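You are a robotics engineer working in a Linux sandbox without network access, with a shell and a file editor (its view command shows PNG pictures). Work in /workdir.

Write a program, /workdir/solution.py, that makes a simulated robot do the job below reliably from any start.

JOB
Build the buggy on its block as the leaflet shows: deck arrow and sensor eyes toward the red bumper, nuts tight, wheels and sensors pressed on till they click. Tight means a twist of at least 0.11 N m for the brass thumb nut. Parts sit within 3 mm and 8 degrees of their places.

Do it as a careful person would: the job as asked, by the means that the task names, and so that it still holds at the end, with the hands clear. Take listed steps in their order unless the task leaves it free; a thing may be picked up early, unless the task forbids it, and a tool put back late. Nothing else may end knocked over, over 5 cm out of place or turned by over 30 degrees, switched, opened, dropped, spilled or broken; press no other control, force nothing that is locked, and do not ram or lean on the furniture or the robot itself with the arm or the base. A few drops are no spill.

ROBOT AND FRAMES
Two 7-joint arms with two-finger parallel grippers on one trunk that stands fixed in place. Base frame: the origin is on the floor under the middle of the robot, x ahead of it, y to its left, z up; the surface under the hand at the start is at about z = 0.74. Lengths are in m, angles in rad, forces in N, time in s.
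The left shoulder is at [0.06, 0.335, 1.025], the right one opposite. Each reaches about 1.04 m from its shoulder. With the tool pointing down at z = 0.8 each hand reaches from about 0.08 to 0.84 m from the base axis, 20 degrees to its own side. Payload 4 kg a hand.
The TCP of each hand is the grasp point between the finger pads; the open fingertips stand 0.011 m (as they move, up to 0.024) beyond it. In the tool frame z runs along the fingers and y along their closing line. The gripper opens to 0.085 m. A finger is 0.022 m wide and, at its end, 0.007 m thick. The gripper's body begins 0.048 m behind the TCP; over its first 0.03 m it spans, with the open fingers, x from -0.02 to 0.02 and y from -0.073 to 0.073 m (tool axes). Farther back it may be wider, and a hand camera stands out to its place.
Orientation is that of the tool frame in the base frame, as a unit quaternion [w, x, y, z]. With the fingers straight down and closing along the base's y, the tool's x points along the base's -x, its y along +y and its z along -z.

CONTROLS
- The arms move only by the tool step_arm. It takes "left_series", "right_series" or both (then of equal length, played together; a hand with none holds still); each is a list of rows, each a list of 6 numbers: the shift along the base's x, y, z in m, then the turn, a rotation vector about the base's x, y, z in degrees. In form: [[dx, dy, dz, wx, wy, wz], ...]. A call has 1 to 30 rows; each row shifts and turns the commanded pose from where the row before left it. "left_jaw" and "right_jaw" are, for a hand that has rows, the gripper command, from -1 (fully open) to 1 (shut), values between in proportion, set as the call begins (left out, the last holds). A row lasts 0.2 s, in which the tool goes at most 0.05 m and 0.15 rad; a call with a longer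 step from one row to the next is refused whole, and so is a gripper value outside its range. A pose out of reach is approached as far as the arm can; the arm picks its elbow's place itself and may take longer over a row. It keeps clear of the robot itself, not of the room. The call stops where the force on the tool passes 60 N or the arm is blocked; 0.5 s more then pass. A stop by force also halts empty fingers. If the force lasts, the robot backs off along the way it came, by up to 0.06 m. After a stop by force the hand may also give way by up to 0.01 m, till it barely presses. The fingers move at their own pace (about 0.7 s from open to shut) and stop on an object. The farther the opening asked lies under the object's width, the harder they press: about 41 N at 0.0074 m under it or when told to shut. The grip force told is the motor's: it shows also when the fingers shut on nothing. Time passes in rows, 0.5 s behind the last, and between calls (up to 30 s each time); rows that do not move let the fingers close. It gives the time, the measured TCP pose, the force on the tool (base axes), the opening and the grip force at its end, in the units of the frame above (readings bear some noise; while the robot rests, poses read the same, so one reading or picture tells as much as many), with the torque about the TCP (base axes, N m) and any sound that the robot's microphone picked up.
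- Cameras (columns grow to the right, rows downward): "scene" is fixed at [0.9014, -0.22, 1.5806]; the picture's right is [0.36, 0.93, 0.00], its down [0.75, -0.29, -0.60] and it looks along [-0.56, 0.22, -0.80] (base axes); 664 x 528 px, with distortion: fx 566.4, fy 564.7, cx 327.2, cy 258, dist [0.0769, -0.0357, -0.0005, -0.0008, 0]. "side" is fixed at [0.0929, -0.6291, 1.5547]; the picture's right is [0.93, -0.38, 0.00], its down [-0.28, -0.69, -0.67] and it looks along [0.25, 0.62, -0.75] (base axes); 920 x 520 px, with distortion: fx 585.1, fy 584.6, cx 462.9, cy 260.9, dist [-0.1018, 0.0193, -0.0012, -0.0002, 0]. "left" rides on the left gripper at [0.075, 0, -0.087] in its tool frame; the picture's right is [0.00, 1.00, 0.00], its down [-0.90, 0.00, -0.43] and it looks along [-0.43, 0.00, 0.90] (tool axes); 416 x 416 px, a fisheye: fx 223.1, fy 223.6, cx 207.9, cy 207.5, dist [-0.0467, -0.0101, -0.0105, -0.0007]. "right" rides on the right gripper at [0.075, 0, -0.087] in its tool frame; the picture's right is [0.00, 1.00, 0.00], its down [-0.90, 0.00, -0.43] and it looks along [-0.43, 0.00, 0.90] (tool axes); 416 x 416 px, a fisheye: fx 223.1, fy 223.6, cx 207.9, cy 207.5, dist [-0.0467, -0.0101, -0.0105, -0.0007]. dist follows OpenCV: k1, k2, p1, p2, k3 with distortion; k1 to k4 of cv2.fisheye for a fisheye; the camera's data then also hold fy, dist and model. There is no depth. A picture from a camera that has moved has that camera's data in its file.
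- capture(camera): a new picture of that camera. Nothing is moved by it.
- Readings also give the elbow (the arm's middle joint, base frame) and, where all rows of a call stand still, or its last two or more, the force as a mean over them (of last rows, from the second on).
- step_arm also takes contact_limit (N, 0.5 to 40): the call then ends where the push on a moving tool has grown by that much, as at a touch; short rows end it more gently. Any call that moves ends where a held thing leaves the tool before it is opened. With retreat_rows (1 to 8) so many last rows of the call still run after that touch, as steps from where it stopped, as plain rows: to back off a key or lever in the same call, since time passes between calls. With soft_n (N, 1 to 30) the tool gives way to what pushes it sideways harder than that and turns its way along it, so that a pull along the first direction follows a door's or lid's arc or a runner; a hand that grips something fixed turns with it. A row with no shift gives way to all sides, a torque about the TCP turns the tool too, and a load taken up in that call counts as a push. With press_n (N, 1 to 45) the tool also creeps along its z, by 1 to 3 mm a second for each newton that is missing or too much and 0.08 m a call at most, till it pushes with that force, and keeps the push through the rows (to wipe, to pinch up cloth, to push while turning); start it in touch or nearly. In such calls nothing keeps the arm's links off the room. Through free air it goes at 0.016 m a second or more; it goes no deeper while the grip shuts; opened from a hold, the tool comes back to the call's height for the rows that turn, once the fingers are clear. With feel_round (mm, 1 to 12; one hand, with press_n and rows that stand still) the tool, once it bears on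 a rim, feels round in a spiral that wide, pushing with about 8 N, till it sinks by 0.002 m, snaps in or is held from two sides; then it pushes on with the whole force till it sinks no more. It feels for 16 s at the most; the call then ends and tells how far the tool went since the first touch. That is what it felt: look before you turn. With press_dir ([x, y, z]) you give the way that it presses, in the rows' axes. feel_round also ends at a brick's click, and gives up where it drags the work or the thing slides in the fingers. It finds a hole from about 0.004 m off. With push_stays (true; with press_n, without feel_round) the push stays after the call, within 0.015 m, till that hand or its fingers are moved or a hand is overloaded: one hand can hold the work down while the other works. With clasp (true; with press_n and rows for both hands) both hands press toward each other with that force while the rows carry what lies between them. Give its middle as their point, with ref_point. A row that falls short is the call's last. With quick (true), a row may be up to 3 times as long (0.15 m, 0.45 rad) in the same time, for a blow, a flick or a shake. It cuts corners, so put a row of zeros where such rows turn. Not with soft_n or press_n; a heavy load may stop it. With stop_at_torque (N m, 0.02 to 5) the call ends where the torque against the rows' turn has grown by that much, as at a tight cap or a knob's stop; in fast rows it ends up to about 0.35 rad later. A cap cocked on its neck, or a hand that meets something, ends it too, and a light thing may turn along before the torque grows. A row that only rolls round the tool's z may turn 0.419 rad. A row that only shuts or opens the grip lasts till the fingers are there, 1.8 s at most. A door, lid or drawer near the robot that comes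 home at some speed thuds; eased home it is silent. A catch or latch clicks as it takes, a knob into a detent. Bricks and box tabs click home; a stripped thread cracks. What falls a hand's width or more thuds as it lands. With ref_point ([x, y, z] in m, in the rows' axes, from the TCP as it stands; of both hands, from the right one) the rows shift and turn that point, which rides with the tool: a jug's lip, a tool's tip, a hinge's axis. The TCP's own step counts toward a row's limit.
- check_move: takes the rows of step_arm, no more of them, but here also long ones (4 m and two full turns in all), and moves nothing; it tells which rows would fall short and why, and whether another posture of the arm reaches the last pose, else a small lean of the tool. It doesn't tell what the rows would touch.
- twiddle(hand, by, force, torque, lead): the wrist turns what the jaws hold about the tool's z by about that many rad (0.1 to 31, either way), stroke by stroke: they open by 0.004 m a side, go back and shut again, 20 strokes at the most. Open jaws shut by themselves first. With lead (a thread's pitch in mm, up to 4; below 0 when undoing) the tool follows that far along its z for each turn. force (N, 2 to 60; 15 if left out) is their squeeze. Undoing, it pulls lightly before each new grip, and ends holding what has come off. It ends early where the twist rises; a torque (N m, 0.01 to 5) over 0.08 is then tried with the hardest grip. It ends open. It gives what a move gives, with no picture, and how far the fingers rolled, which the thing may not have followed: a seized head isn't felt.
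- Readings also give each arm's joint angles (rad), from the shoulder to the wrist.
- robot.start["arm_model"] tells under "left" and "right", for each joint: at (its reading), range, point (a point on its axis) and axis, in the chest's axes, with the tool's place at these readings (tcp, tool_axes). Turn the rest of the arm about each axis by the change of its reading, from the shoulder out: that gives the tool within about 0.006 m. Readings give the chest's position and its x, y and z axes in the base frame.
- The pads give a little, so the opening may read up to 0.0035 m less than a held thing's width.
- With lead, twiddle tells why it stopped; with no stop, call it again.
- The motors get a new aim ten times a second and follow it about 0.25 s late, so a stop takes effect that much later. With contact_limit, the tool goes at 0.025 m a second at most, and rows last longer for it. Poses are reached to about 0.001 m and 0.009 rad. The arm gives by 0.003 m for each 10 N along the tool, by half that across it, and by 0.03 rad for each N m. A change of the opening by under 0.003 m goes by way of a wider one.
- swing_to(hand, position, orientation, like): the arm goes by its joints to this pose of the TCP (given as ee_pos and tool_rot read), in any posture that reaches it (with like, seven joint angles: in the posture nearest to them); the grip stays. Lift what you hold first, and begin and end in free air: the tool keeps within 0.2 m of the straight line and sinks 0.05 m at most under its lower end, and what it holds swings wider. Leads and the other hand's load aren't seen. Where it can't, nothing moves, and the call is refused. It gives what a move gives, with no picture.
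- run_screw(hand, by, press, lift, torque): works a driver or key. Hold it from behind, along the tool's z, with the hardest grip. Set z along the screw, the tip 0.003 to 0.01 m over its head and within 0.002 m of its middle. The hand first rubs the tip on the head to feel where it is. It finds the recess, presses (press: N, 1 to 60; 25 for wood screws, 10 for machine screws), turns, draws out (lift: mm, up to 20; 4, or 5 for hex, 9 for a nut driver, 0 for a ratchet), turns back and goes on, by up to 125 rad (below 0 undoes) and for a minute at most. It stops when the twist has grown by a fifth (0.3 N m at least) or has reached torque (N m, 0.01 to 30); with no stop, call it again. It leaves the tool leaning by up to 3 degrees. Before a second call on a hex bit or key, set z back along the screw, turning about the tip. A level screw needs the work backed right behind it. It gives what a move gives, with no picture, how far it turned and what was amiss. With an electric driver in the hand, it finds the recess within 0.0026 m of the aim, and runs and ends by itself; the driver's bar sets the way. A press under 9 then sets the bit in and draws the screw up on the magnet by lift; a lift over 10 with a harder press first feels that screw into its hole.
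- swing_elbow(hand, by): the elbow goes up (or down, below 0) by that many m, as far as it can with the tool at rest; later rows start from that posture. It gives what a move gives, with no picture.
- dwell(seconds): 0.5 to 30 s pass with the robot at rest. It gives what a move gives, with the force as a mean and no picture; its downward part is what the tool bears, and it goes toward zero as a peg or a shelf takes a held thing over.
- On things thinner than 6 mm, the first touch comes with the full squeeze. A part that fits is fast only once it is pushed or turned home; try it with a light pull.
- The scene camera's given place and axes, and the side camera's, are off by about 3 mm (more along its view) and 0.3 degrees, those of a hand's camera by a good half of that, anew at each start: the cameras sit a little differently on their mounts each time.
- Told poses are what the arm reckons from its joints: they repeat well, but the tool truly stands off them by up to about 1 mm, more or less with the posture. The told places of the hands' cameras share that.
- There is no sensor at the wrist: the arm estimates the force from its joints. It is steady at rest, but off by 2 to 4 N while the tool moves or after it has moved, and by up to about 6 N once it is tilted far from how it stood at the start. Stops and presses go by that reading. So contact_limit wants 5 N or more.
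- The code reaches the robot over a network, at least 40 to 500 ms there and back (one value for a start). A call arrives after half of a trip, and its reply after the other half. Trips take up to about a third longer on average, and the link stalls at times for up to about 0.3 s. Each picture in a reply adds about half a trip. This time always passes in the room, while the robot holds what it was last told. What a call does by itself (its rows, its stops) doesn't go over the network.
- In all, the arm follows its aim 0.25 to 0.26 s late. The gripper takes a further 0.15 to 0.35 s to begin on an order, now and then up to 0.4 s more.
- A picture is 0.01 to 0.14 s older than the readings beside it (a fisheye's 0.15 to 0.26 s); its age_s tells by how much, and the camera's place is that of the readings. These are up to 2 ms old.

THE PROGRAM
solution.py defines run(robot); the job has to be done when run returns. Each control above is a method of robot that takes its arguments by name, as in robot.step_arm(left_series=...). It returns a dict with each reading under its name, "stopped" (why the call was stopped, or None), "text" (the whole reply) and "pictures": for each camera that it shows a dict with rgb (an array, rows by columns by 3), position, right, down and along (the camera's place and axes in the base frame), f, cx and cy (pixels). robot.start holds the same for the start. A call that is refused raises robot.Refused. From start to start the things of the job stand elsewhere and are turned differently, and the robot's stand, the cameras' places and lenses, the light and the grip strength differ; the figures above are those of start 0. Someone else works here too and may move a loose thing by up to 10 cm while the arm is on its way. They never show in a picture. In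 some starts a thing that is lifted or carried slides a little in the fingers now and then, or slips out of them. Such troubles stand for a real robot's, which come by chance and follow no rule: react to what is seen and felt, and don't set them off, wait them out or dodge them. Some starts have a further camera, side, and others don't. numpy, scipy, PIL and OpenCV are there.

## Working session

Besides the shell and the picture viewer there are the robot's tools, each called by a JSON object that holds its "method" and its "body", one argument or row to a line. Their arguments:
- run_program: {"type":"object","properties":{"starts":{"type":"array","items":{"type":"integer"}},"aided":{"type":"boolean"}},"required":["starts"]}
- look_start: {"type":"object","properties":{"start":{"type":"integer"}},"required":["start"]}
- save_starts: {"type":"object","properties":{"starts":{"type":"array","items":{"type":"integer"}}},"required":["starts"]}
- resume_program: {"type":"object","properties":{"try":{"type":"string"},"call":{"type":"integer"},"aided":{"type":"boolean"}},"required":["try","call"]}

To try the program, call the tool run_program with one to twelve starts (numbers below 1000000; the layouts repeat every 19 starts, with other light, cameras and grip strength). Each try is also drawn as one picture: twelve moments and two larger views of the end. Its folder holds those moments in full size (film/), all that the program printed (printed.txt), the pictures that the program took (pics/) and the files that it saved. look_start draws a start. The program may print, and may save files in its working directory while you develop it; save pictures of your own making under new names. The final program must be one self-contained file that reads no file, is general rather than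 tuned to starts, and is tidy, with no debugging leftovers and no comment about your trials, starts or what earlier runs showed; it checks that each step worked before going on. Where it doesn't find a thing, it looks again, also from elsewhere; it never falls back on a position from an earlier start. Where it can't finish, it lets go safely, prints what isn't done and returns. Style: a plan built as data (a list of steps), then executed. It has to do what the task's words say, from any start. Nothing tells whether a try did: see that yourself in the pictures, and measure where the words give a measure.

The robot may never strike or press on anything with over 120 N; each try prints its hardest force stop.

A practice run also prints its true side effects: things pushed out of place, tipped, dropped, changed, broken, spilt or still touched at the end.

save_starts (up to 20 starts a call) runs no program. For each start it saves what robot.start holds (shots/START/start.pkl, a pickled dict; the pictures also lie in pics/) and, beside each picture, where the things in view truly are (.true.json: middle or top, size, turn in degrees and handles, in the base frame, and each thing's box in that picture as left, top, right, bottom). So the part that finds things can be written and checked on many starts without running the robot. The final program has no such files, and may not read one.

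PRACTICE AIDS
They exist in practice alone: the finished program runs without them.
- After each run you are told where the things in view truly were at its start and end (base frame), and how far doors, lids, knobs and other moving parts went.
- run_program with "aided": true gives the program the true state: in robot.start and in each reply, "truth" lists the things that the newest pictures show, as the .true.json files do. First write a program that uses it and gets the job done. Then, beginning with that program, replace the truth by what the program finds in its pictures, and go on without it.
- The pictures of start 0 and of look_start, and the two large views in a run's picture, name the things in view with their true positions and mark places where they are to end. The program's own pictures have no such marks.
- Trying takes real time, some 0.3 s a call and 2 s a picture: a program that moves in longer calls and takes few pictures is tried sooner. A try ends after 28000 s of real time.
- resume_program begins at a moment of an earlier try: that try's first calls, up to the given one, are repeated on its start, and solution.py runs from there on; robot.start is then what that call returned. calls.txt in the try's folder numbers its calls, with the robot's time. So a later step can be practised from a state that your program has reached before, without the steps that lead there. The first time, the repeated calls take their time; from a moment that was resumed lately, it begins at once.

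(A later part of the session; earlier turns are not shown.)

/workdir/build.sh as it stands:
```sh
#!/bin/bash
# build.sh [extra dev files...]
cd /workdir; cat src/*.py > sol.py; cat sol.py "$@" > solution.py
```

```bash
cd /workdir && sed -n 1,260p src/60_builder.py
```

```text
# ---------------------------------------------------------------- getting about and finding things

PARKING = {"left": pose((0.42, 0.42, 1.06), tool_rotation(180)), "right": pose((0.42, -0.54, 1.06), tool_rotation(180))}


class Scout:
    """Moves the hands through free air, and looks with them."""

    def __init__(self, robot):
        self.hands = [Hand(robot, name) for name in ("right", "left")]
        self.bench = None
        self.surveys = 0

    def other(self, hand):
        return self.hands[hand is self.hands[0]]

    def other_solids(self, hand):
        other = self.other(hand)
        return [] if other.parked else placed(other.solids(), other.tool)

    def travel(self, hand, goal, opening=None, rest=0):
        goals = clear_way(self.bench, hand, goal, opening or hand.opening, self.other_solids(hand)) if self.bench else [goal]
        if not hand.can_follow(*goals):
            hand.refused.append(goal)
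            raise Trouble(f"the {hand.name} arm can't get there")
        if not hand.move(*[(goal, FAST) for goal in goals], opening=opening, rest=rest):
            hand.refused.append(goal)
            raise Trouble(f"the {hand.name} arm didn't get there: {hand.reading['stopped'] or 'it fell short'}")

    def park(self, hand):
        if not hand.parked:
            goal = PARKING[hand.name]
            arrived = hand.move((shifted(hand.aim, Z * max(0, 0.96 - hand.aim[2, 3])), FAST), (goal, FAST))
            if not arrived or np.abs(hand.joints - ELBOW_UP).max() > 0.8:
                hand.unfold(goal)
            hand.parked = True

    def look(self, hand):
        return hand.look(self.other_solids(hand))

    def looks(self, hand, goals):
        """Views from those of the poses that the hand gets to."""
        views = []
        for goal in goals:
            self.park(self.other(hand))
            try:
                self.travel(hand, goal, FULL_OPENING, rest=2)
            except Trouble:
                continue
            views.append(self.look(hand))
        return views

    def look_at(self, point, count, back=0.05, hands=None):
        return self.looks(*plan_looks(self.bench, hands or self.hands, point, count, back))

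    def find_bench(self):
        """Finds the chassis, and learns from it how each camera sits."""
        views, chassis = [], None
        for hand, y in zip(self.hands * 2, (-0.07, 0.1, -0.3, 0.3)):
            views += self.looks(hand, [pose((0.48, y, 1.06), tool_rotation(180))])
            chassis = find_chassis(views) if views else None
            if chassis is not None:
                break
        else:
            raise Trouble("the chassis is nowhere to be seen")
        self.bench, views, offsets = Bench(chassis), [], []
        for hand in self.hands:
            offsets.append(difference(self.calibrate(hand), chassis))
            views += self.survey(hand)
        self.bench = Bench(nudged(chassis, np.mean(offsets, 0) * [1, 1, 0.5, 0, 0, 1]))
        self.bench.find_leaflet(views)
        return views

    def calibrate(self, hand):
        """Looks at the chassis from all round; sets the camera's mount and colour balance, and gives the chassis."""
        chassis, frames = self.bench.chassis, []
        rotations = [tool_rotation(yaw - 30 * hand.side, (lean, 0, 0)) for yaw, lean in ((80, 0), (130, 25), (180, 0), (230, -25), (280, 0))]
        views = self.looks(hand, [pose(chassis[:3, 3] - rotation @ [0.055, 0, 0.085], rotation) for rotation in rotations])
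        if len(views) < 3:
            raise Trouble(f"the {hand.name} hand doesn't get round the chassis")
        balances = [balance for balance in (view.mat_balance() for view in views) if balance is not None]
        if balances:
            hand.balance = np.median(balances, 0)
        for view in views:
            view.balance = hand.balance
            start = slide([view], CHASSIS, "blue", chassis, 8, 2)[0]
            frames.append(fit([view], CHASSIS, "blue", start, (4, 4, 4, 0.5, 0.5, 2), 6).frame)
        chassis, hand.mount = fit_mount(views, frames)
        return chassis

    def survey(self, hand):
        """Views of a hand's half of the bench; each survey takes them from other places."""
        middle, round_ = self.bench.mat[:3, 3], self.surveys // 2 % 3
        self.surveys += 1
        near, far = np.array([-0.09, 0.12]) + (0, -0.05, 0.04)[round_]
        rows = np.array([0.06, 0.25, 0.42]) + (0, -0.04, 0.07)[round_]
        spots = zip((near, far, far, near, near, far), np.repeat(rows, 2))
        rotation = tool_rotation(180 - (90, 0, 45)[round_] * hand.side)
        return self.looks(hand, [pose((max(middle[0] + x, 0.35), middle[1] + hand.side * y, 0.93), rotation) for x, y in spots])

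    def collect(self, views, missing):
        """Notes the missing parts that the views show; what isn't plain from them gets a closer look."""
        bench, doubtful = self.bench, []
        for kind in (KINDS[name] for name in SEARCH_ORDER if missing(name)):
            for frame, rating in bench.candidates(kind, views, missing(kind.name))[:missing(kind.name) + 3]:
                DEBUG(kind.name, frame, rating)
                sure = not kind.mark or kind.is_round and sureness(kind, frame, nearest_views(views, frame[:3, 3], 3)) > 20
                if missing(kind.name) and rating > PLAIN and kind.lies_flat(frame) and sure:
                    bench.add(kind, frame)
                else:
                    doubtful.append((rating, kind, carry(frame, kind.middle)))
        for _, kind, point in sorted(doubtful, key=lambda entry: -entry[0]):
            if missing(kind.name) and not bench.is_taken(point):
                known = bench.solids()
                close = [view.behind(known) for view in self.look_at(point, 3)]
                frame, rating = bench.scrutinise(kind, point, close) if close else (None, 0)
                DEBUG("close " + kind.name, frame, rating)
                if rating > FOUND:
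                    bench.add(kind, frame)


# ---------------------------------------------------------------- handling parts

# Where to try, one after the other, if a part doesn't go into its seat: all round, or mainly higher for a wheel,
# which hangs low if it has slid in the fingers.
PECKS = [radius * MM * turn(Z, 720 * k / count)[:, 0] for radius, count in ((0, 1), (0.9, 5), (1.8, 9)) for k in range(count)]
WHEEL_PECKS = [np.array([0, y, z]) * MM for y, z in ((0, 0), (0, 1.4), (1.3, 0), (-1.3, 0), (0, -1.4), (0, 2.8), (1.3, 2), (-1.3, 2), (0, 4.2))]


class Handler(Scout):
    """Picks parts up, and lays them down or puts them into their seats."""

    origin = None       # where the part in the hand lay, if it can go back there

    def pick(self, transfer):
        hand, part, grip, bench = transfer.hand, transfer.part, transfer.grip, self.bench
        kind, planned = part.kind, part.frame
        self.park(self.other(hand))
        self.travel(hand, backed(transfer.pick, HOVER), grip.width + 2 * transfer.margin, rest=2)
        bench.loose.remove(part)
        views = [self.look(hand).behind(bench.solids())]
        starts = planned, slide(views, kind.solids, kind.colours, planned, 6, 1)[0]
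        frame, rating = max((bench.refit(kind, start, views, LYING, 4) for start in starts), key=lambda pair: pair[1])
        frame = kind.alike(frame, planned)
        DEBUG("hover " + kind.name, frame, rating)
        if rating < THERE or not within(frame, planned, 4, 10):
            raise Lost(f"the {kind.name} isn't where it was", part.middle)
        tool = frame @ inverse(planned) @ transfer.pick
        hand.move((backed(tool, 30 * MM), SLOW))
        blocked = hand.touch(tool, 4 * MM, 8)
        if not blocked:
            hand.set_opening(0)
        if blocked or not -5 * MM < hand.opening - grip.width < 2 * MM:
            hand.refused.append(tool)
            hand.set_opening(grip.width + 2 * transfer.margin)
            hand.move((backed(tool, HOVER), SLOW))
            raise Lost(f"the fingers didn't get hold of the {kind.name}", part.middle)
        meant = inverse(grip.tool)
        off = difference(kind.alike(inverse(hand.tool) @ frame, meant), meant)
        hand.load, hand.load_width = Part(kind, nudged(meant, off * [1, 0, 1, 0, 1, 0])), hand.opening
        self.origin = frame if kind.lies_flat(frame) and bench.ground(part.middle) < bench.chassis[2, 3] - 5 * MM else None
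        hand.shift(20 * MM * Z, SLOW)

    def let_go(self, hand):
        hand.load = None
        hand.set_opening(hand.opening + 2 * MM + 2 * RELEASE)
        hand.move((backed(hand.aim, HOVER), SLOW), rest=2)

    def set_down(self, hand, tool):
        self.travel(hand, shifted(tool, 20 * MM * Z), rest=1)
        hand.touch(shifted(tool, -3 * MM * Z), limit=5)
        self.bench.add(hand.load.kind, shifted(hand.tool, Z * (tool[2, 3] - hand.tool[2, 3])) @ hand.load.frame)
        self.let_go(hand)

    def hands_for(self, step):
        """A wheel is for the hand on its side, as the other one has to hold the buggy down."""
        side = (self.bench.seat(step) - self.bench.chassis)[1, 3]
        return [hand for hand in self.hands if step.kind != "wheel" or hand.side * side > 0]

    def move_aside(self, part, step=None):
        """Lays a part on a free spot, as nearly the way up that a step wants it as the hands can; tells whether it did."""
        wanted = self.bench.seat(step) if step else part.frame
        for rest in sorted(part.kind.rests, key=lambda rest: round(part.kind.slant(rest, wanted[:3, :3]) / 30)):
            goals = resting_frames(self.bench, part, rest)
            for some in (handiest(self.hands_for(step), part.kind, goals, wanted) if step and goals else [], goals):
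                transfer = some and plan_transfer(self.bench, self.hands, part, some, -20 * MM * Z, part.kind.grips)
                if transfer:
                    self.pick(transfer)
                    self.set_down(transfer.hand, transfer.place)
                    return True
        return False

    def choose(self, step, without=None, askew=False):
        """The easiest transfer to a step's seat, as a rule of a part that lies flat."""
        kind, seat, best = KINDS[step.kind], self.bench.seat(step), None
        grips = [grip for grip in kind.grips if step.action != "screw_on" or np.allclose(grip.tool[:2, 2:], 0, atol=1e-4)]

        def effort(part):
            off = difference(kind.alike(seat, part.frame), part.frame)
            return np.linalg.norm(off[:3]) + np.linalg.norm(off[3:]) / 5

        for part in sorted((part for part in self.bench.loose if part.kind is kind and part is not without), key=effort):
            if (askew or kind.lies_flat(part.frame)) and not (best and best.cost < 5):
                entry = self.bench.way(step) * (step.depth + 10) * MM
                best = plan_transfer(self.bench, self.hands_for(step), part, [seat], entry, grips, best.cost if best else 25, without) or best
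        return best

    def make_ready(self, step):
        """Moves what is in the way, or lays the part down better, till there is a transfer for a step."""
        bench, kind, seat = self.bench, KINDS[step.kind], self.bench.seat(step)
        path = np.vstack([carry(shifted(seat, -bench.way(step) * back * MM), kind.skin) for back in (0, step.depth + 16)])
        for moves in range(5):
            nuisances = [part for part in bench.loose if min(solid.gap(path).min() for solid in part.solids) < 3 * MM]
            transfer = None if nuisances else self.choose(step)
            if transfer and (transfer.cost < EASY or moves):
                return transfer
            own = [part for part in bench.loose if part.kind is kind]
            places = np.array([seat[:3, 3]] + [part.middle for part in own])
            if not (nuisances or transfer) and any(kind.lies_flat(part.frame) for part in own):
                nuisances = [part for part in bench.loose if np.linalg.norm(places - part.middle, axis=1).min() < 0.08 and self.choose(step, part)]
            if not (any(self.move_aside(part) for part in nuisances) or any(self.move_aside(part, step) for part in own)):
                break
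        transfer = self.choose(step, askew=True)
        if transfer is None:
            raise Trouble(f"no hand can bring a {kind.name} to its place")
        return transfer

    def take_aim(self, hand):
        """Looks at the buggy past the load."""
        if not self.bench.track([self.look(hand).behind(placed(hand.load.solids, hand.tool))]):
            raise Trouble("the buggy isn't where it was")

    def home(self, hand, step):
        """The pose of the tool that has its load in its seat."""
        return hand.load.kind.alike(self.bench.seat(step), hand.tool @ hand.load.frame) @ inverse(hand.load.frame)

    def shortfall(self, hand, step):
        """By how many mm the load is short of its seat."""
        return (self.home(hand, step) - hand.tool)[:3, 3] @ self.bench.way(step) / MM

    def insert(self, hand, step, is_in, pecks=PECKS):
        """Feels for the seat till is_in is content, given the shortfall."""
        way, start = self.bench.way(step), hand.aim
        for offsets in (pecks[:1], pecks):
            self.take_aim(hand)
            home = self.home(hand, step)
            hand.move((shifted(home, -way * (step.depth + 7) * MM), 5 * MM))
            for offset in offsets:
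                goal = shifted(home, offset)
                hand.move((shifted(goal, -way * (step.depth + 3) * MM), 5 * MM))
                hand.touch(shifted(goal, 2 * MM * way))
                if is_in(self.shortfall(hand, step)):
                    return
                hand.shift(-way * max(3, step.depth + 1 - self.shortfall(hand, step)) * MM, 5 * MM)
            hand.move((start, SLOW), rest=2)
        raise Trouble(f"the {step.title} doesn't go into its place")

    @contextmanager
    def holding_down(self, worker, step):
        """The other hand presses the buggy onto its block for the while."""
```

```bash
cd /workdir && sed -n 261,500p src/60_builder.py; cat t_dev.py; cat t_main.py; cat h9.py; cat h10.py
```

```text
        hand = self.other(worker)
        tool = plan_hold(self.bench, hand, worker, [self.home(worker, step), worker.aim])
        self.travel(hand, backed(tool, HOVER), 0)
        try:
            hand.move((shifted(tool, 2 * MM * Z), SLOW))
            if hand.touch(shifted(tool, -8 * MM * Z)) and hand.tool[2, 3] > tool[2, 3] + 1.5 * MM:
                hand.refused.append(tool)
                raise Trouble("the holding hand met something on the deck")
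            touched = hand.tool
            hand.play([STILL] * 10, press_n=HOLDING_FORCE, press_dir=[0, 0, -1], push_stays=True)
            if hand.tool[2, 3] < touched[2, 3] - 3.5 * MM:
                hand.refused.append(tool)
                raise Trouble("the buggy gives way under the holding hand")
            yield
        finally:
            hand.move((shifted(tool, 5 * MM * Z), 3 * MM), (backed(tool, HOVER), SLOW))
            self.park(hand)


# ---------------------------------------------------------------- the steps

TRIES = 8
HOLDING_FORCE = 35
CLICK_FORCES = (12, 22)
PITCH, FREE_TURNS, STROKE = 0.7, 5.3, 270   # the studs' thread in mm, the turns that a nut runs freely, a stroke in degrees
NUT_TORQUE = 0.18


class Builder(Handler):
    """Works through the plan, and goes back to a step that turns out not to be done."""

    def __init__(self, robot, plan):
        super().__init__(robot)
        self.refusal, self.plan, self.done = robot.Refused, plan, set()
        self.failures = Counter()
        self.lost_near = None

    @property
    def to_do(self):
        return [step for step in self.plan if step not in self.done]

    def missing(self, name):
        return max(0, sum(step.kind == name for step in self.to_do) - sum(part.kind.name == name for part in self.bench.loose))

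    def build(self):
        while self.to_do and max(self.failures.values(), default=0) < TRIES:
            step = self.to_do[0]
            try:
                if self.failures[step] and self.bench:
                    self.recover()
                getattr(self, step.action)(step)
            except (Trouble, self.refusal) as trouble:
                print(f"{step.title}: {trouble}")
                self.failures[step] += 1
                if isinstance(trouble, Lost):
                    self.lost_near = trouble.point
            else:
                self.done.add(step)
                for hand in self.hands:
                    hand.refused.clear()

    def recover(self):
        """Frees the hands, and makes sure of the buggy. A part that didn't go in is to be looked at anew."""
        for hand in self.hands:
            if hand.load:
                self.set_down(hand, plan_set_down(self.bench, hand, self.origin))
                self.lost_near = self.bench.loose.pop().middle
        if not self.bench.track(self.look_at(self.bench.chassis[:3, 3], 1, 0.12)):
            raise Trouble("the buggy isn't to be seen")

    def stand_back(self):
        for hand in self.hands:
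            try:
                if hand.load:
                    self.set_down(hand, plan_set_down(self.bench, hand, self.origin))
            except (Trouble, self.refusal):
                if hand.load:
                    hand.touch(shifted(hand.aim, -0.3 * Z), 5 * MM)
                    self.let_go(hand)
            self.park(hand)

    def find(self, name):
        """Sees to it that a part of a kind is known: it looks round where one got lost, then all over the bench."""
        def none():
            return not any(part.kind.name == name for part in self.bench.loose)

        if self.lost_near is not None:
            point, self.lost_near = np.r_[self.lost_near[:2], self.bench.mat[2, 3]], None
            self.collect(self.look_at(point, 3, 0.15), self.missing)
        if none():
            self.collect([view for hand in self.hands for view in self.survey(hand)], self.missing)
        if none():
            raise Trouble(f"no {name} is to be seen")

    def fetch(self, step):
        """Brings a part to just before its seat, and gives the hand that holds it."""
        self.find(step.kind)
        transfer = self.make_ready(step)
        if step.kind == "deck":     # it will hide the buggy from the hand that carries it
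            self.bench.track(self.look_at(self.bench.chassis[:3, 3], 2, 0.09, [transfer.hand]))
        self.pick(transfer)
        self.travel(transfer.hand, shifted(transfer.place, -self.bench.way(step) * (step.depth + 14) * MM), rest=2)
        return transfer.hand

    def is_seated(self, step, views=()):
        """Whether a step's part is in its seat; if the views don't show that, closer ones decide."""
        bench, part = self.bench, Part(KINDS[step.kind], step.seat)
        bench.mounted.setdefault(step, part)
        frame = bench.in_place(step, views) if views and bench.track(views) else None
        if frame is None:
            views = self.look_at(bench.seat(step)[:3, 3], 3)
            frame = bench.in_place(step, views) if bench.track(views) else None
        if frame is None:
            del bench.mounted[step]
            self.done -= {other for other in self.plan if step in (other, other.on)}
        elif step.kind in ("motor", "deck"):
            bench.mounted[step].frame = pose((*frame[:2, 3], step.seat[2, 3]), step.seat[:3, :3])
        return frame is not None

    def confirm(self, step, views=()):
        if not self.is_seated(step, views):
            raise Lost(f"the {step.title} isn't in its place", self.bench.seat(step)[:3, 3])

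    def landed_in_seat(self, step):
        """Whether a part that got lost near its seat is in it."""
        near = self.lost_near is not None and np.linalg.norm(self.lost_near - self.bench.seat(step)[:3, 3]) < 0.06
        return near and self.is_seated(step)

    # the actions of the plan

    def prepare(self, _):
        self.bench = None
        self.collect(self.find_bench(), self.missing)
        if any(self.missing(name) for name in KINDS):
            self.collect([view for hand in self.hands for view in self.survey(hand)], self.missing)

    def lay(self, step):
        if not self.landed_in_seat(step):
            hand = self.fetch(step)
            self.insert(hand, step, lambda short: short < max(4.3, step.depth / 3))
            self.let_go(hand)
            self.confirm(step, [self.look(hand)])

    def screw_on(self, step):
        """Sets a nut on its stud and spins it down, with a light grip, to just short of the deck."""
        if self.landed_in_seat(step):
            return
        hand = self.fetch(step)
        self.insert(hand, step, lambda short: step.depth - 3 < short < step.depth + 2, PECKS[:1])
        width, place = hand.opening, self.home(hand, step)[:3, 3] + step.depth * MM * Z
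        hand.load, turned = None, max(STROKE / 2 + hand.posture(hand.aim)[2], 20)
        hand.roll(turned)
        while turned < 360 * FREE_TURNS and hand.opening > width - 1.6 * MM:
            stroke = min(STROKE, 360 * FREE_TURNS - turned + 1)
            hand.roll(-stroke, width + 7 * MM, place - Z * MM * PITCH * (turned / 360 + 1))
            turned += stroke if hand.roll(stroke, width - 2 * MM) else 360 * FREE_TURNS
        self.let_go(hand)
        self.confirm(step, [self.look(hand)])

    def tighten(self, step):
        def over_nut(rotation):
            return pose(self.bench.seat(step.on)[:3, 3] + Z * (fingertip(16 * MM) - 2 * MM), rotation)

        hand, tool = easiest(self.hands, [over_nut(tool_rotation(yaw)) for yaw in range(0, 360, 30)])
        if distance(hand.aim, backed(tool, HOVER)) > 8 * MM:
            self.park(self.other(hand))
            self.travel(hand, backed(tool, HOVER), 24 * MM, rest=2)
            self.bench.track([self.look(hand)])
        tool, tight = over_nut(tool_rotation(yaw_and_lean(hand.aim[:3, :3])[0])), False
        hand.move((backed(tool, 20 * MM), SLOW))
        for _ in range(0 if hand.touch(tool, 4 * MM, 8) else 4):
            reply = hand.call("twiddle", hand=hand.name, by=15, force=15, torque=NUT_TORQUE, lead=PITCH)
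            hand.aim, tight = hand.tool, "rose to the torque" in str(reply["stopped"])
            if reply["stopped"]:
                break
        hand.move((backed(hand.aim, HOVER), SLOW), rest=2)
        self.confirm(step.on, [self.look(hand)])
        if not tight:
            raise Trouble("the twist didn't rise as far as it should")

    def click(self, step):
        if step.kind == "wheel" and not within(self.bench.chassis, self.bench.mat @ BLOCK, 6, 3):
            self.centre(step)
        hand = self.fetch(step)
        way = self.bench.way(step)

        def press_home(short):
            for force in CLICK_FORCES:
                if not hand.clicked and -2 < short < step.depth - 2.5:
                    hand.touch(shifted(hand.aim, way * (max(short, 0) + 1 + force / 4) * MM), MM, force)
                    short = self.shortfall(hand, step)
            return hand.clicked

        with self.holding_down(hand, step) if step.kind == "wheel" else nullcontext():
            hand.clicked = False
            self.insert(hand, step, press_home, WHEEL_PECKS if step.kind == "wheel" else PECKS)
            if self.shortfall(hand, step) > 0.7:
                hand.touch(shifted(self.home(hand, step), 1.5 * MM * way), MM, 8)
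            hand.move((hand.tool, CREEP))
            self.let_go(hand)
            view = self.look(hand)
        self.confirm(step, [view])

    def centre(self, _):
        """Slides the buggy back to the middle of its block, by the deck's post."""
        bench, deck = self.bench, KINDS["deck"]
        middle = bench.mat @ BLOCK
        if not within(bench.chassis, middle, 1.5, 1):
            hand, tool = easiest(self.hands, [bench.seat(LAY_DECK) @ grip.tool for grip in deck.grips if abs(grip.tool[1, 1] * grip.tool[2, 2]) > 0.99])
            grip = inverse(bench.chassis) @ tool
            self.park(self.other(hand))
            self.travel(hand, backed(tool, HOVER), 38 * MM, rest=2)
            bench.track([self.look(hand)])
            hand.move((backed(bench.chassis @ grip, 30 * MM), SLOW))
            if not hand.touch(bench.chassis @ grip, 4 * MM, 8):
                hand.set_opening(0)
                hand.move((middle @ grip, MM), rest=2, contact_limit=15)
                bench.chassis = middle
            self.let_go(hand)
            if not (bench.track([self.look(hand)]) and within(bench.chassis, middle, 2, 1.5)):
                raise Trouble("the buggy still stands askew")

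    def check(self, step):
        views = self.look_at(self.bench.chassis[:3, 3], 3, 0.1)
        for earlier in step.covers:
            self.confirm(earlier, views)


def run(robot):
    builder = Builder(robot, PLAN)
    try:
        builder.build()
    finally:
        builder.stand_back()
        print("Not done: " + ", ".join(step.title for step in builder.to_do) if builder.to_do else "The buggy is built.")




# ======== development wrapper
import pickle, time, traceback, base64, zlib, inspect, builtins
np.set_printoptions(precision=2, suppress=True, linewidth=200)
STATE = None
VIEWS, LINES, STATES, TRUTHS = [], [], {}, []
def log(*a): LINES.append(' '.join(map(str, a)))
def print(*a): log('!!', *a); builtins.print(*a)
def mm(v): return np.round(np.asarray(v) * 1000, 1)
def dsc(T): return None if T is None else '(%.1f %.1f %.1f) yaw %.1f tilt %.1f' % (*(T[:3, 3] * 1000), yaw_of(T), angle_between(T[:3, 2], Z))
def dtool(T):
    y, l = yaw_and_lean(T[:3, :3]); return '%s y%.0f l%s' % (mm(T[:3, 3]), y, l[:2].round(0))
def dstep(d, axes=np.eye(3)): return '%s mm %s deg' % (mm(d[:3] @ axes), np.degrees(d[3:] @ axes).round(1))
def doff(a, b, axes=np.eye(3)): return dstep(difference(a, b), axes)
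def fmt(x):
    if isinstance(x, np.ndarray): return dsc(x) if x.shape == (4, 4) else dstep(x) if x.shape == (6,) else str(mm(x)) if x.shape == (3,) else str(x)
    return '%.2f' % x if isinstance(x, float) else str(x)
def DEBUG(*a): log('    ?', *map(fmt, a))
class Logged:
    def __init__(self, robot, n=0):
        self.robot, self.start, self.Refused, self.n, self.t = robot, robot.start, robot.Refused, n, robot.start.get('time', 0)
        self.truth = robot.start.get('truth')
    def __getattr__(self, name):
        def f(**k):
            self.n += 1
            if time.time() > T0 + LIMIT: raise KeyError('out of real time')
            try: r = getattr(self.robot, name)(**k)
            except self.Refused as e:
                log('  #%d %s REFUSED %s' % (self.n, name, str(e)[:300])); raise
            self.t = r.get('time', self.t)
            if name == 'capture':
                self.truth = r.get('truth'); TRUTHS.append((self.n, self.truth))
            elif name == 'check_move':
                if 'fall short' in r['text']: log('  #%d check: %s' % (self.n, r['text'][:250].replace('\n', ' ')))
            else:
                h = k.get('hand') or ('left' if 'left_series' in k else 'right')
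                o = ' '.join('%s=%s' % (a.replace(h + '_', '').replace('contact_', ''), np.round(b, 2).tolist() if not isinstance(b, (str, bool)) else b) for a, b in k.items() if 'series' not in a and a not in ('hand', 'like', 'orientation'))
                rest = [l for l in r['text'].split('\n') if l.strip() and not re.match(r'(left_|right_|time|chest|stopped|left joints|right joints|truth)', l)]
                log('  #%d t%.0f %s %s n%d %s -> %s w%.1f F%s %s %s' % (self.n, self.t, name[:5], h[0], len(k.get(h + '_series', [])), o, mm(r[h + '_ee_pos']), r[h + '_grip_width'] * 1000,
                      np.round(r[h + '_ft_force'], 1), 'STOP ' + r['stopped'][:90] if r['stopped'] else '', ' | '.join(rest)[:300]))
                self.last = r
            return r
        return f
def wrap(owner, name, after=None, before=None):
    old = getattr(owner, name) if not isinstance(owner, dict) else owner[name]
    def new(*a, **k):
        b = before(*a, **k) if before else None
        t = time.process_time(); r = old(*a, **k)
        if after: after(r, b, time.process_time() - t, *a, **k)
        return r
    if isinstance(owner, dict): owner[name] = new
    else: setattr(owner, name, new)
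def pack(p): return p and (p.kind.name, p.frame)
def unpack(p): return p and Part(KINDS[p[0]], p[1])
def freeze(B):
    b = B.bench
    return dict(n=B.hands[0].robot.n, t=B.hands[0].robot.t, done=sorted(PLAN.index(s) for s in B.done), surveys=B.surveys, origin=B.origin, lost_near=B.lost_near,
                failures={PLAN.index(s): n for s, n in B.failures.items()},
                bench=b and dict(chassis=b.chassis, mat=b.mat, leaflet=b.leaflet[0].frame @ inverse(LEAFLET[0].frame) if b.leaflet else None,
                                 mounted={PLAN.index(s): pack(p) for s, p in b.mounted.items()}, loose=[pack(p) for p in b.loose]),
                hands=[dict(aim=h.aim, mount=h.mount, balance=h.balance, parked=h.parked, refused=list(h.refused), misplacings=h.misplacings[-40:], load=pack(h.load), load_width=h.load_width) for h in B.hands])
def bench_of(s):
    d = s['bench']; b = Bench(d['chassis']); b.mat = d['mat']; b.loose = [unpack(p) for p in d['loose']]
    b.mounted = {PLAN[i]: unpack(p) for i, p in d['mounted'].items()} if isinstance(d['mounted'], dict) else {}
    b.leaflet = [] if d['leaflet'] is None else placed(LEAFLET + LEAFLET_STAND, d['leaflet']); return b
def thaw(B, s):
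    B.bench = s['bench'] and bench_of(s)
    B.done = {PLAN[i] for i in s.get('done', [])}; B.surveys, B.origin, B.lost_near = s.get('surveys', 0), s.get('origin'), s.get('lost_near')
    B.failures = Counter({PLAN[i]: n for i, n in s.get('failures', {}).items()})
    for h, d in zip(B.hands, s['hands']):
        h.__dict__.update(d); h.load = unpack(d['load'])
def keep(B, tag):
    while tag in STATES: tag += '+'
    STATES[tag] = freeze(B); log('STATE', tag, 'call', STATES[tag]['n'], 't %.1f' % STATES[tag]['t'])
def true_near(B, point, name=''):
    things = [t for t in B.hands[0].robot.truth or [] if name in t['name'] and 'centre' in t]
    if things:
        t = min(things, key=lambda t: np.linalg.norm(np.array(t['centre']) - point))
        return 'TRUE %s %s off %s yaw %s tilt %s' % (t['name'][-12:], mm(t['centre']), mm(np.array(t['centre']) - point), t.get('yaw'), t.get('tilt'))
    return ''
def instrument(B):
    def looked(v, b, t, h, *a):
        tag = [f.function for f in inspect.stack(0)[2:9] if f.function not in ('new', 'look', '<listcomp>')]
        VIEWS.append(dict(n=h.robot.n, hand=h.name, tag=tag, rgb=v.rgb.astype(np.uint8), told=v.told, frame=v.frame, focal=v.focal, centre=v.centre, lens=v.lens, balance=v.balance, tool=h.tool, opening=h.opening, state=freeze(B)))
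        log('  #%d look %d %s %s' % (h.robot.n, len(VIEWS) - 1, '<'.join(tag[:3]), dtool(h.tool)))
    wrap(Hand, 'look', looked)
    wrap(globals(), 'plan_transfer', lambda r, b, t, bench, hands, part, *a, **k: log(' plan %s %s %.1fs' % (part.kind.name, dsc(part.frame), t), r and '%s cost %.1f grip %.1f m%.0f pick %s place %s' % (r.hand.name, r.cost, r.grip.cost, r.margin / MM, dtool(r.pick), dtool(r.place))))
    wrap(Bench, 'track', lambda r, b, t, s, *a: log(' buggy', r, doff(s.chassis, b), dsc(s.chassis), '%.1fs' % t), lambda s, *a: s.chassis.copy())
    wrap(Builder, 'calibrate', lambda r, b, t, s, h: log(' calibrated', dsc(r), doff(h.mount, np.eye(4)), h.balance))
    wrap(Builder, 'insert', lambda r, b, t, s, h, st, *a: log(' inserted', h.load and doff(h.tool, s.home(h, st))), lambda s, h, st, *a: keep(s, 'i%d' % PLAN.index(st)))
    wrap(Bench, 'candidates', lambda r, b, t, s, k, v, n, *a: log(' candidates', k.name, n, '%.1fs' % t))
    wrap(Bench, 'scrutinise', lambda r, b, t, s, k, *a: log(' scrutinised', k.name, '%.1fs' % t))
    wrap(Bench, 'find_leaflet', lambda r, b, t, s, v: log(' leaflet', r, s.leaflet and dsc(s.leaflet[0].frame)))
    def done(r, b, t, s, st):
        p = st.seat is not None and s.bench.seat(st)[:3, 3]
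        log('DONE', st.title, 't%.0f' % s.hands[0].robot.t, true_near(s, p, st.kind) if st.seat is not None else '')
    for action in {st.action for st in PLAN}:
        wrap(Builder, action, done, lambda s, st: (keep(s, 's%d' % PLAN.index(st)), log('STEP', PLAN.index(st), st.title)))
    wrap(Builder, 'recover', None, lambda s: keep(s, 'r%d' % PLAN.index(s.to_do[0])))
def main(B):
    try: B.build()
    finally:
        B.stand_back(); print('Not done: ' + ', '.join(step.title for step in B.to_do) if B.to_do else 'The buggy is built.')
def run(robot):
    state = pickle.loads(zlib.decompress(base64.b64decode(STATE))) if STATE else None
    B = Builder(Logged(robot, state['n'] if state else 0), PLAN)
    if state: thaw(B, state)
    instrument(B)
    try: main(B)
    except Exception: print(traceback.format_exc()[-1500:])
    finally:
        keep(B, 'end'); builtins.print('calls', STATES['end']['n'], 't', round(STATES['end']['t']), 'cpu', round(time.process_time()))
        open('detail.txt', 'w').write('\n'.join(LINES) + '\n')
        pickle.dump(dict(views=VIEWS, states=STATES, truths=TRUTHS), open('log.pkl', 'wb'))
plain_main = main
def nut_test(B):
    b=B.bench; step=START_NUTS[0]; h=B.hands[0]
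    def tr():
        B.look(h); p=b.seat(step)[:3,3]
        log('NUT', true_near(B,p,'nut'), '|', true_near(B,p,'deck')[-22:], 'tq', np.round(h.reading['right_ft_torque'],3).tolist(), 'hand yaw %.1f'%yaw_and_lean(h.tool[:3,:3])[0])
    over=lambda: pose(b.seat(step)[:3,3]+Z*(fingertip(16*MM)-2*MM), tool_rotation(230))
    B.travel(h,backed(over(),HOVER),24*MM,rest=2); b.track([B.look(h)])
    h.move((backed(over(),20*MM),SLOW)); h.touch(over(),4*MM,8); h.roll(3); tr()
    h.set_opening(0); tr()
    for k in range(7): h.roll(4); tr()
    h.set_opening(22*MM); tr()
    for t in (0.18,0.24,0.3,0.4):
        h.call('twiddle',hand=h.name,by=3,force=15,torque=t,lead=0.1); h.aim=h.tool; tr()
    h.move((backed(h.aim,HOVER),SLOW)); B.park(h)
def main(B):
    builtins.print('wall', round(time.time()-T0))
    plain_main(B)
    builtins.print('wall', round(time.time()-T0))
    if START_NUTS[1] in B.done and time.time()<T0+LIMIT: nut_test(B)
from dev import *
import time,sys
vs,S=runlog(14,7)
class FB(Builder):
    def pick(s,tr): s.tr=tr; s.bench.loose.remove(tr.part)
    def set_down(s,hand,tool):
        tr=s.tr; s.bench.add(tr.part.kind,tool@inverse(tr.grip.tool)); print('      aside',hand.name[0],'%.1f g%.1f'%(tr.cost,tr.grip.cost),dtool(tr.pick),dtool(tool))
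def case(idx,rest,p,yaw):
    step=PLAN[idx]; b=bench_of(S['s%d'%min(idx,21)]); B=FB(FakeRobot(7),PLAN); B.bench=b; K=KINDS[step.kind]
    for st in PLAN[:idx]:
        if st.kind and st not in b.mounted: b.mounted[st]=Part(KINDS[st.kind],st.seat)
    b.loose=[q for q in b.loose if q.kind is not K and not (idx>24 and q.kind.name=='wheel')]
    b.add(K,b.lying(K,np.array([*p,.76]),turn(Z,yaw)@rest)); t=time.time()
    try: tr=B.make_ready(step); r='%s %.1f g%.1f %s %s'%(tr.hand.name[0],tr.cost,tr.grip.cost,dtool(tr.pick),dtool(tr.place))
    except Trouble as e: r='FAIL '+str(e)
    print(step.title,np.round(rest[2],1),p,yaw,'->',r,'%.0fs'%(time.time()-t),flush=True)
rng=np.random.default_rng(int(sys.argv[1]))
for idx in map(int,sys.argv[2:]):
    for rest in KINDS[PLAN[idx].kind].rests:
        case(idx,rest,[(.36,-.15),(.37,.1),(.46,.17),(.6,0)][rng.integers(4)] if idx!=11 else (.34,0),int(rng.integers(360)) if idx!=11 else 100)
from dev import *
import time,sys
vs,S=runlog(14,7)
b=bench_of(S['s21']); B=Builder(FakeRobot(7),PLAN); B.bench=b; step=PLAN[26]; K=KINDS['sonar']
for st in PLAN[:26]:
    if st.kind and st not in b.mounted: b.mounted[st]=Part(KINDS[st.kind],st.seat)
b.loose=[]; seat=b.seat(step); there=Room(b,b.solids(),seat)
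for side in (1,-1):
  for tilt in range(-60,61,15):
    out=[]
    for g in K.grips:
        if g.cost==0 and np.allclose(g.tool[:3,1],side*Y) and np.allclose(g.tool[:3,2],turn(Y,tilt)@-Z):
            t=seat@g.tool
            print(dtool(t),[(np.round(h.posture(t),2).tolist(),round(float(h.strain(t)),1)) for h in B.hands],round(there.placing_cost(g.width,-.0165*Z)(t),1))
```

```bash
cd /workdir && cat dev.py && ./build.sh && python h10.py && ls runs | tail -30
```

```text
from lib0 import loadpic,save,grid,lab,glob,json,pickle,os
import lib0
from sol import *
np.set_printoptions(precision=4,suppress=True,linewidth=170)
CAM=pose((0.075,0,-0.087),Rotation.from_matrix(np.array([[0,1,0],[-0.9026,0,-0.4305],[-0.4305,0,0.9026]]).T).as_matrix())
def pic(run,n): return loadpic(glob.glob('runs/%03d_*/pics/%03d_*.png'%(run,n))[0])
def V(run,n,w=0.085,mount=np.eye(4)):
    v=View(pic(run,n),mount); v.hiders=placed(gripper(w),v.told@inverse(CAM))[:-2]; return v
def overlay(v,solids,frame,colour,size=500,margin=10,text='',gamma=0.75):
    e=visible_edges(v,solids,frame,colour)
    allp=v.project(np.vstack([s.corners() for s in placed(solids,frame)]))
    lo=np.clip(allp.min(0)-margin,0,415); hi=np.clip(allp.max(0)+margin,0,415); c=(lo+hi)/2; k=size/max((hi-lo).max(),20)
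    M=np.array([[k,0,size/2-k*c[0]],[0,k,size/2-k*c[1]]])
    im=cv2.warpAffine((255*(v.rgb/255)**gamma).astype(np.uint8),M,(size,size),flags=cv2.INTER_CUBIC)
    if len(e[0]):
        px,n,miss,w=find_edges(v,frame,e,colour,2)
        for a,b,ww in zip(px,px+n*miss[:,None],w):
            a=tuple(np.round((a@M[:,:2].T+M[:,2])*16).astype(int)); b=tuple(np.round((b@M[:,:2].T+M[:,2])*16).astype(int))
            if ww>0.1: cv2.line(im,a,b,(255,0,255),1,cv2.LINE_AA,4)
            cv2.circle(im,a,16,(0,255,0) if ww>0.1 else (255,0,0),-1,cv2.LINE_AA,4)
    return lab(im,text)
def desc(T):
    return '(%.1f %.1f %.1f) yaw %.2f tilt %.2f'%(*(T[:3,3]*1000),np.degrees(np.arctan2(T[1,0],T[0,0])),angle_between(T[:3,2],Z))
def loadlog(d):
    out=[]
    for h,tag,o,w in pickle.load(open('runs/%s/log.pkl'%d,'rb')):
        if isinstance(o,dict):
            v=View.__new__(View); v.__dict__.update(o); v.rgb=v.rgb.astype(np.float32); v.maps={}
            v.hiders=placed(gripper(w)[:-2],v.tool); v.hand=h; v.tag=tag; v.opening=w; o=v
        out.append((h,tag,o,w))
    return out
def truth(s):
    out={}
    for f in glob.glob('shots/%d/pics/*.true.json'%(s%19)):
        j=json.load(open(f))
        for t in (j['things'] if 'things' in j else next(v for v in j.values() if isinstance(v,list))):
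            out[(t['name'],tuple(np.round(t['centre'],3)))]=t
    return list(out.values())
def calviews(s,tags=('cal','survey','over')):
    C=pickle.load(open('cal.pkl','rb')); out=[]
    for h,t,v,w in loadlog('006_start%d'%s):
        if t in tags: v.frame=v.told@C[s,h][1]; v.balance=C[s,h][2]; out.append(v)
    return out
def aspic(v,gamma=0.75):
    return dict(position=v.eye,right=v.frame[:3,0],down=v.frame[:3,1],along=v.frame[:3,2],f=v.focal[0],fy=v.focal[1],cx=v.centre[0],cy=v.centre[1],dist=v.lens,model='fisheye',rgb=(255*np.clip(v.rgb*v.balance/255,0,1)**gamma).astype(np.uint8))
def wire(v,solids,size=400,margin=8,text='',gamma=0.75,col=(255,0,255)):
    allp=v.project(np.vstack([s.corners() for s in solids]))
    lo=np.clip(allp.min(0)-margin,0,415); hi=np.clip(allp.max(0)+margin,0,415); c=(lo+hi)/2; k=size/max((hi-lo).max(),20)
    M=np.array([[k,0,size/2-k*c[0]],[0,k,size/2-k*c[1]]])
    im=cv2.warpAffine(aspic(v,gamma)['rgb'],M,(size,size),flags=cv2.INTER_CUBIC)
    for s in solids:
        p=s.edges(v.eye,7*np.linalg.norm(s.frame[:3,3]-v.eye)/v.focal[0]/k)[0]
        p=p[first_hit(solids,v.eye,unit(p-v.eye))[0]>np.linalg.norm(p-v.eye,axis=1)-3e-4]
        for a in v.project(p): cv2.circle(im,tuple(np.round((a@M[:,:2].T+M[:,2])*16).astype(int)),13,col,-1,cv2.LINE_AA,4)
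    return lab(im,text)
def nearest(vs,p,n):
    return sorted([v for v in vs if v.shows(np.array([p]))[0]],key=lambda v:np.linalg.norm(v.eye-p))[:n]
def rundir(n,s=None): return glob.glob('runs/%03d_start%s'%(n,'*' if s is None else s))[0]
def runlog(n,s=None):
    L=pickle.load(open(rundir(n,s)+'/log.pkl','rb')); out=[]
    for d in L['views']:
        v=View.__new__(View); v.__dict__.update(d); v.rgb=v.rgb.astype(np.float32); v.maps={}
        v.hiders=placed(gripper(v.opening)[:-2],v.tool); out.append(v)
    return out,L['states']
def unpack(p): return p and Part(KINDS[p[0]], p[1])
def bench_of(s):
    d = s['bench']; b = Bench(d['chassis']); b.mat = d['mat']; b.loose = [unpack(p) for p in d['loose']]
    b.mounted = {PLAN[i]: unpack(p) for i, p in d['mounted'].items()} if isinstance(d['mounted'], dict) else {}
    b.leaflet = [] if d['leaflet'] is None else placed(LEAFLET + LEAFLET_STAND, d['leaflet']); return b
def mm(v): return np.round(np.asarray(v) * 1000, 1)
def dstep(d, axes=np.eye(3)): return '%s mm %s deg' % (mm(d[:3] @ axes), np.degrees(d[3:] @ axes).round(1))
def doff(a, b, axes=np.eye(3)): return dstep(difference(a, b), axes)
def fmt(x):
    if isinstance(x, np.ndarray): return desc(x) if x.shape == (4, 4) else dstep(x) if x.shape == (6,) else str(mm(x)) if x.shape == (3,) else str(x)
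    return '%.2f' % x if isinstance(x, float) else str(x)
def debug_on():
    import sol; sol.DEBUG=lambda *a: print('    ?',*map(fmt,a))
class FakeRobot:
    class Refused(Exception): pass
    def __init__(s,n=0): s.start=pickle.load(open('shots/%d/start.pkl'%n,'rb'))
def dtool(T):
    y,l=yaw_and_lean(T[:3,:3]); return '%s y%.0f l%s'%((T[:3,3]*1000).round(),y,l[:2].round(0))
def fixviews(vs,S):
    "older logs: take out the told offset"
    for hand in('right','left'):
        W=[v for v in vs if v.hand==hand]
        if W:
            o=np.mean([v.told[:3,3]-carry(v.tool,[.075,0,-.0875]) for v in W],0); d=S['hands'][hand=='left']
            for v in W: v.told=shifted(v.told,-o); v.frame=v.told@d['mount']; v.balance=d['balance']
    return {h:S['hands'][i]['mount'] for i,h in enumerate(('right','left'))}
[485. -87. 830.] y-90 l[-60.   0.] [([0.67, 107.94, 34.63], 10.3), ([0.45, 55.05, 25.13], 4.0)] 60.0
[485. -90. 833.] y-90 l[-45.   0.] [([0.63, 92.39, 34.12], 2.5), ([0.47, 40.5, 48.62], 2.3)] 5.1
[485. -93. 836.] y-90 l[-30.   0.] [([0.59, 76.63, 37.37], 1.0), ([0.51, 35.73, 86.11], 1.2)] 0.3
[485. -96. 837.] y-90 l[-15.   0.] [([0.54, 61.17, 45.35], 0.3), ([0.56, 45.36, 118.74], 0.8)] 0.0
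[ 485. -100.  838.] y-90 l[0. 0.] [([0.5, 47.45, 60.91], 0.1), ([0.62, 63.3, 135.52], 1.7)] 0.0
[ 485. -103.  837.] y-90 l[15. -0.] [([0.47, 39.08, 87.64], 0.5), ([0.68, 85.26, 142.31], 5.9)] 3.1
[ 485. -107.  836.] y-90 l[30. -0.] [([0.44, 40.51, 120.08], 1.6), ([0.74, 119.83, 138.19], 73.0)] 60.0
[ 485. -110.  833.] y-90 l[45. -0.] [([0.43, 50.28, 144.81], 5.1), ([0.79, 128.27, 136.51], 74.1)] 60.0
[ 485. -112.  830.] y-90 l[60. -0.] [([0.43, 63.34, 160.16], 9.3), ([0.83, 136.0, 132.57], 75.4)] 60.0
[485. -87. 830.] y90 l[-60.   0.] [([0.67, 107.94, -145.37], 13.2), ([0.45, 55.05, -154.87], 8.3)] 60.0
[485. -90. 833.] y90 l[-45.   0.] [([0.63, 92.39, -145.88], 5.4), ([0.47, 40.5, -131.38], 3.6)] 5.1
[485. -93. 836.] y90 l[-30.   0.] [([0.59, 76.63, -142.63], 3.5), ([0.51, 35.73, -93.89], 1.3)] 0.3
[485. -96. 837.] y90 l[-15.   0.] [([0.54, 61.17, -134.65], 1.9), ([0.56, 45.36, -61.26], 0.4)] 0.0
[ 485. -100.  838.] y90 l[0. 0.] [([0.5, 47.45, -119.09], 0.6), ([0.62, 63.3, -44.48], 0.1)] 0.0
[ 485. -103.  837.] y90 l[15. -0.] [([0.47, 39.08, -92.36], 0.5), ([0.68, 85.26, -37.69], 3.4)] 3.1
[ 485. -107.  836.] y90 l[30. -0.] [([0.44, 40.51, -59.92], 1.1), ([0.74, 119.83, -41.81], 71.1)] 60.0
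[ 485. -110.  833.] y90 l[45. -0.] [([0.43, 50.28, -35.19], 2.3), ([0.79, 128.27, -43.49], 72.3)] 60.0
[ 485. -112.  830.] y90 l[60. -0.] [([0.43, 63.34, -19.84], 4.0), ([0.83, 136.0, -47.43], 74.1)] 60.0
002_start0
003_start0
004_start0
005_start0
006_start2
006_start4
006_start5
007_start0
008_start0
009_start0
010_start0
011_start0
012_start0
013_start0
014_start0
014_start1
014_start13
014_start14
014_start2
014_start4
014_start5
014_start7
```

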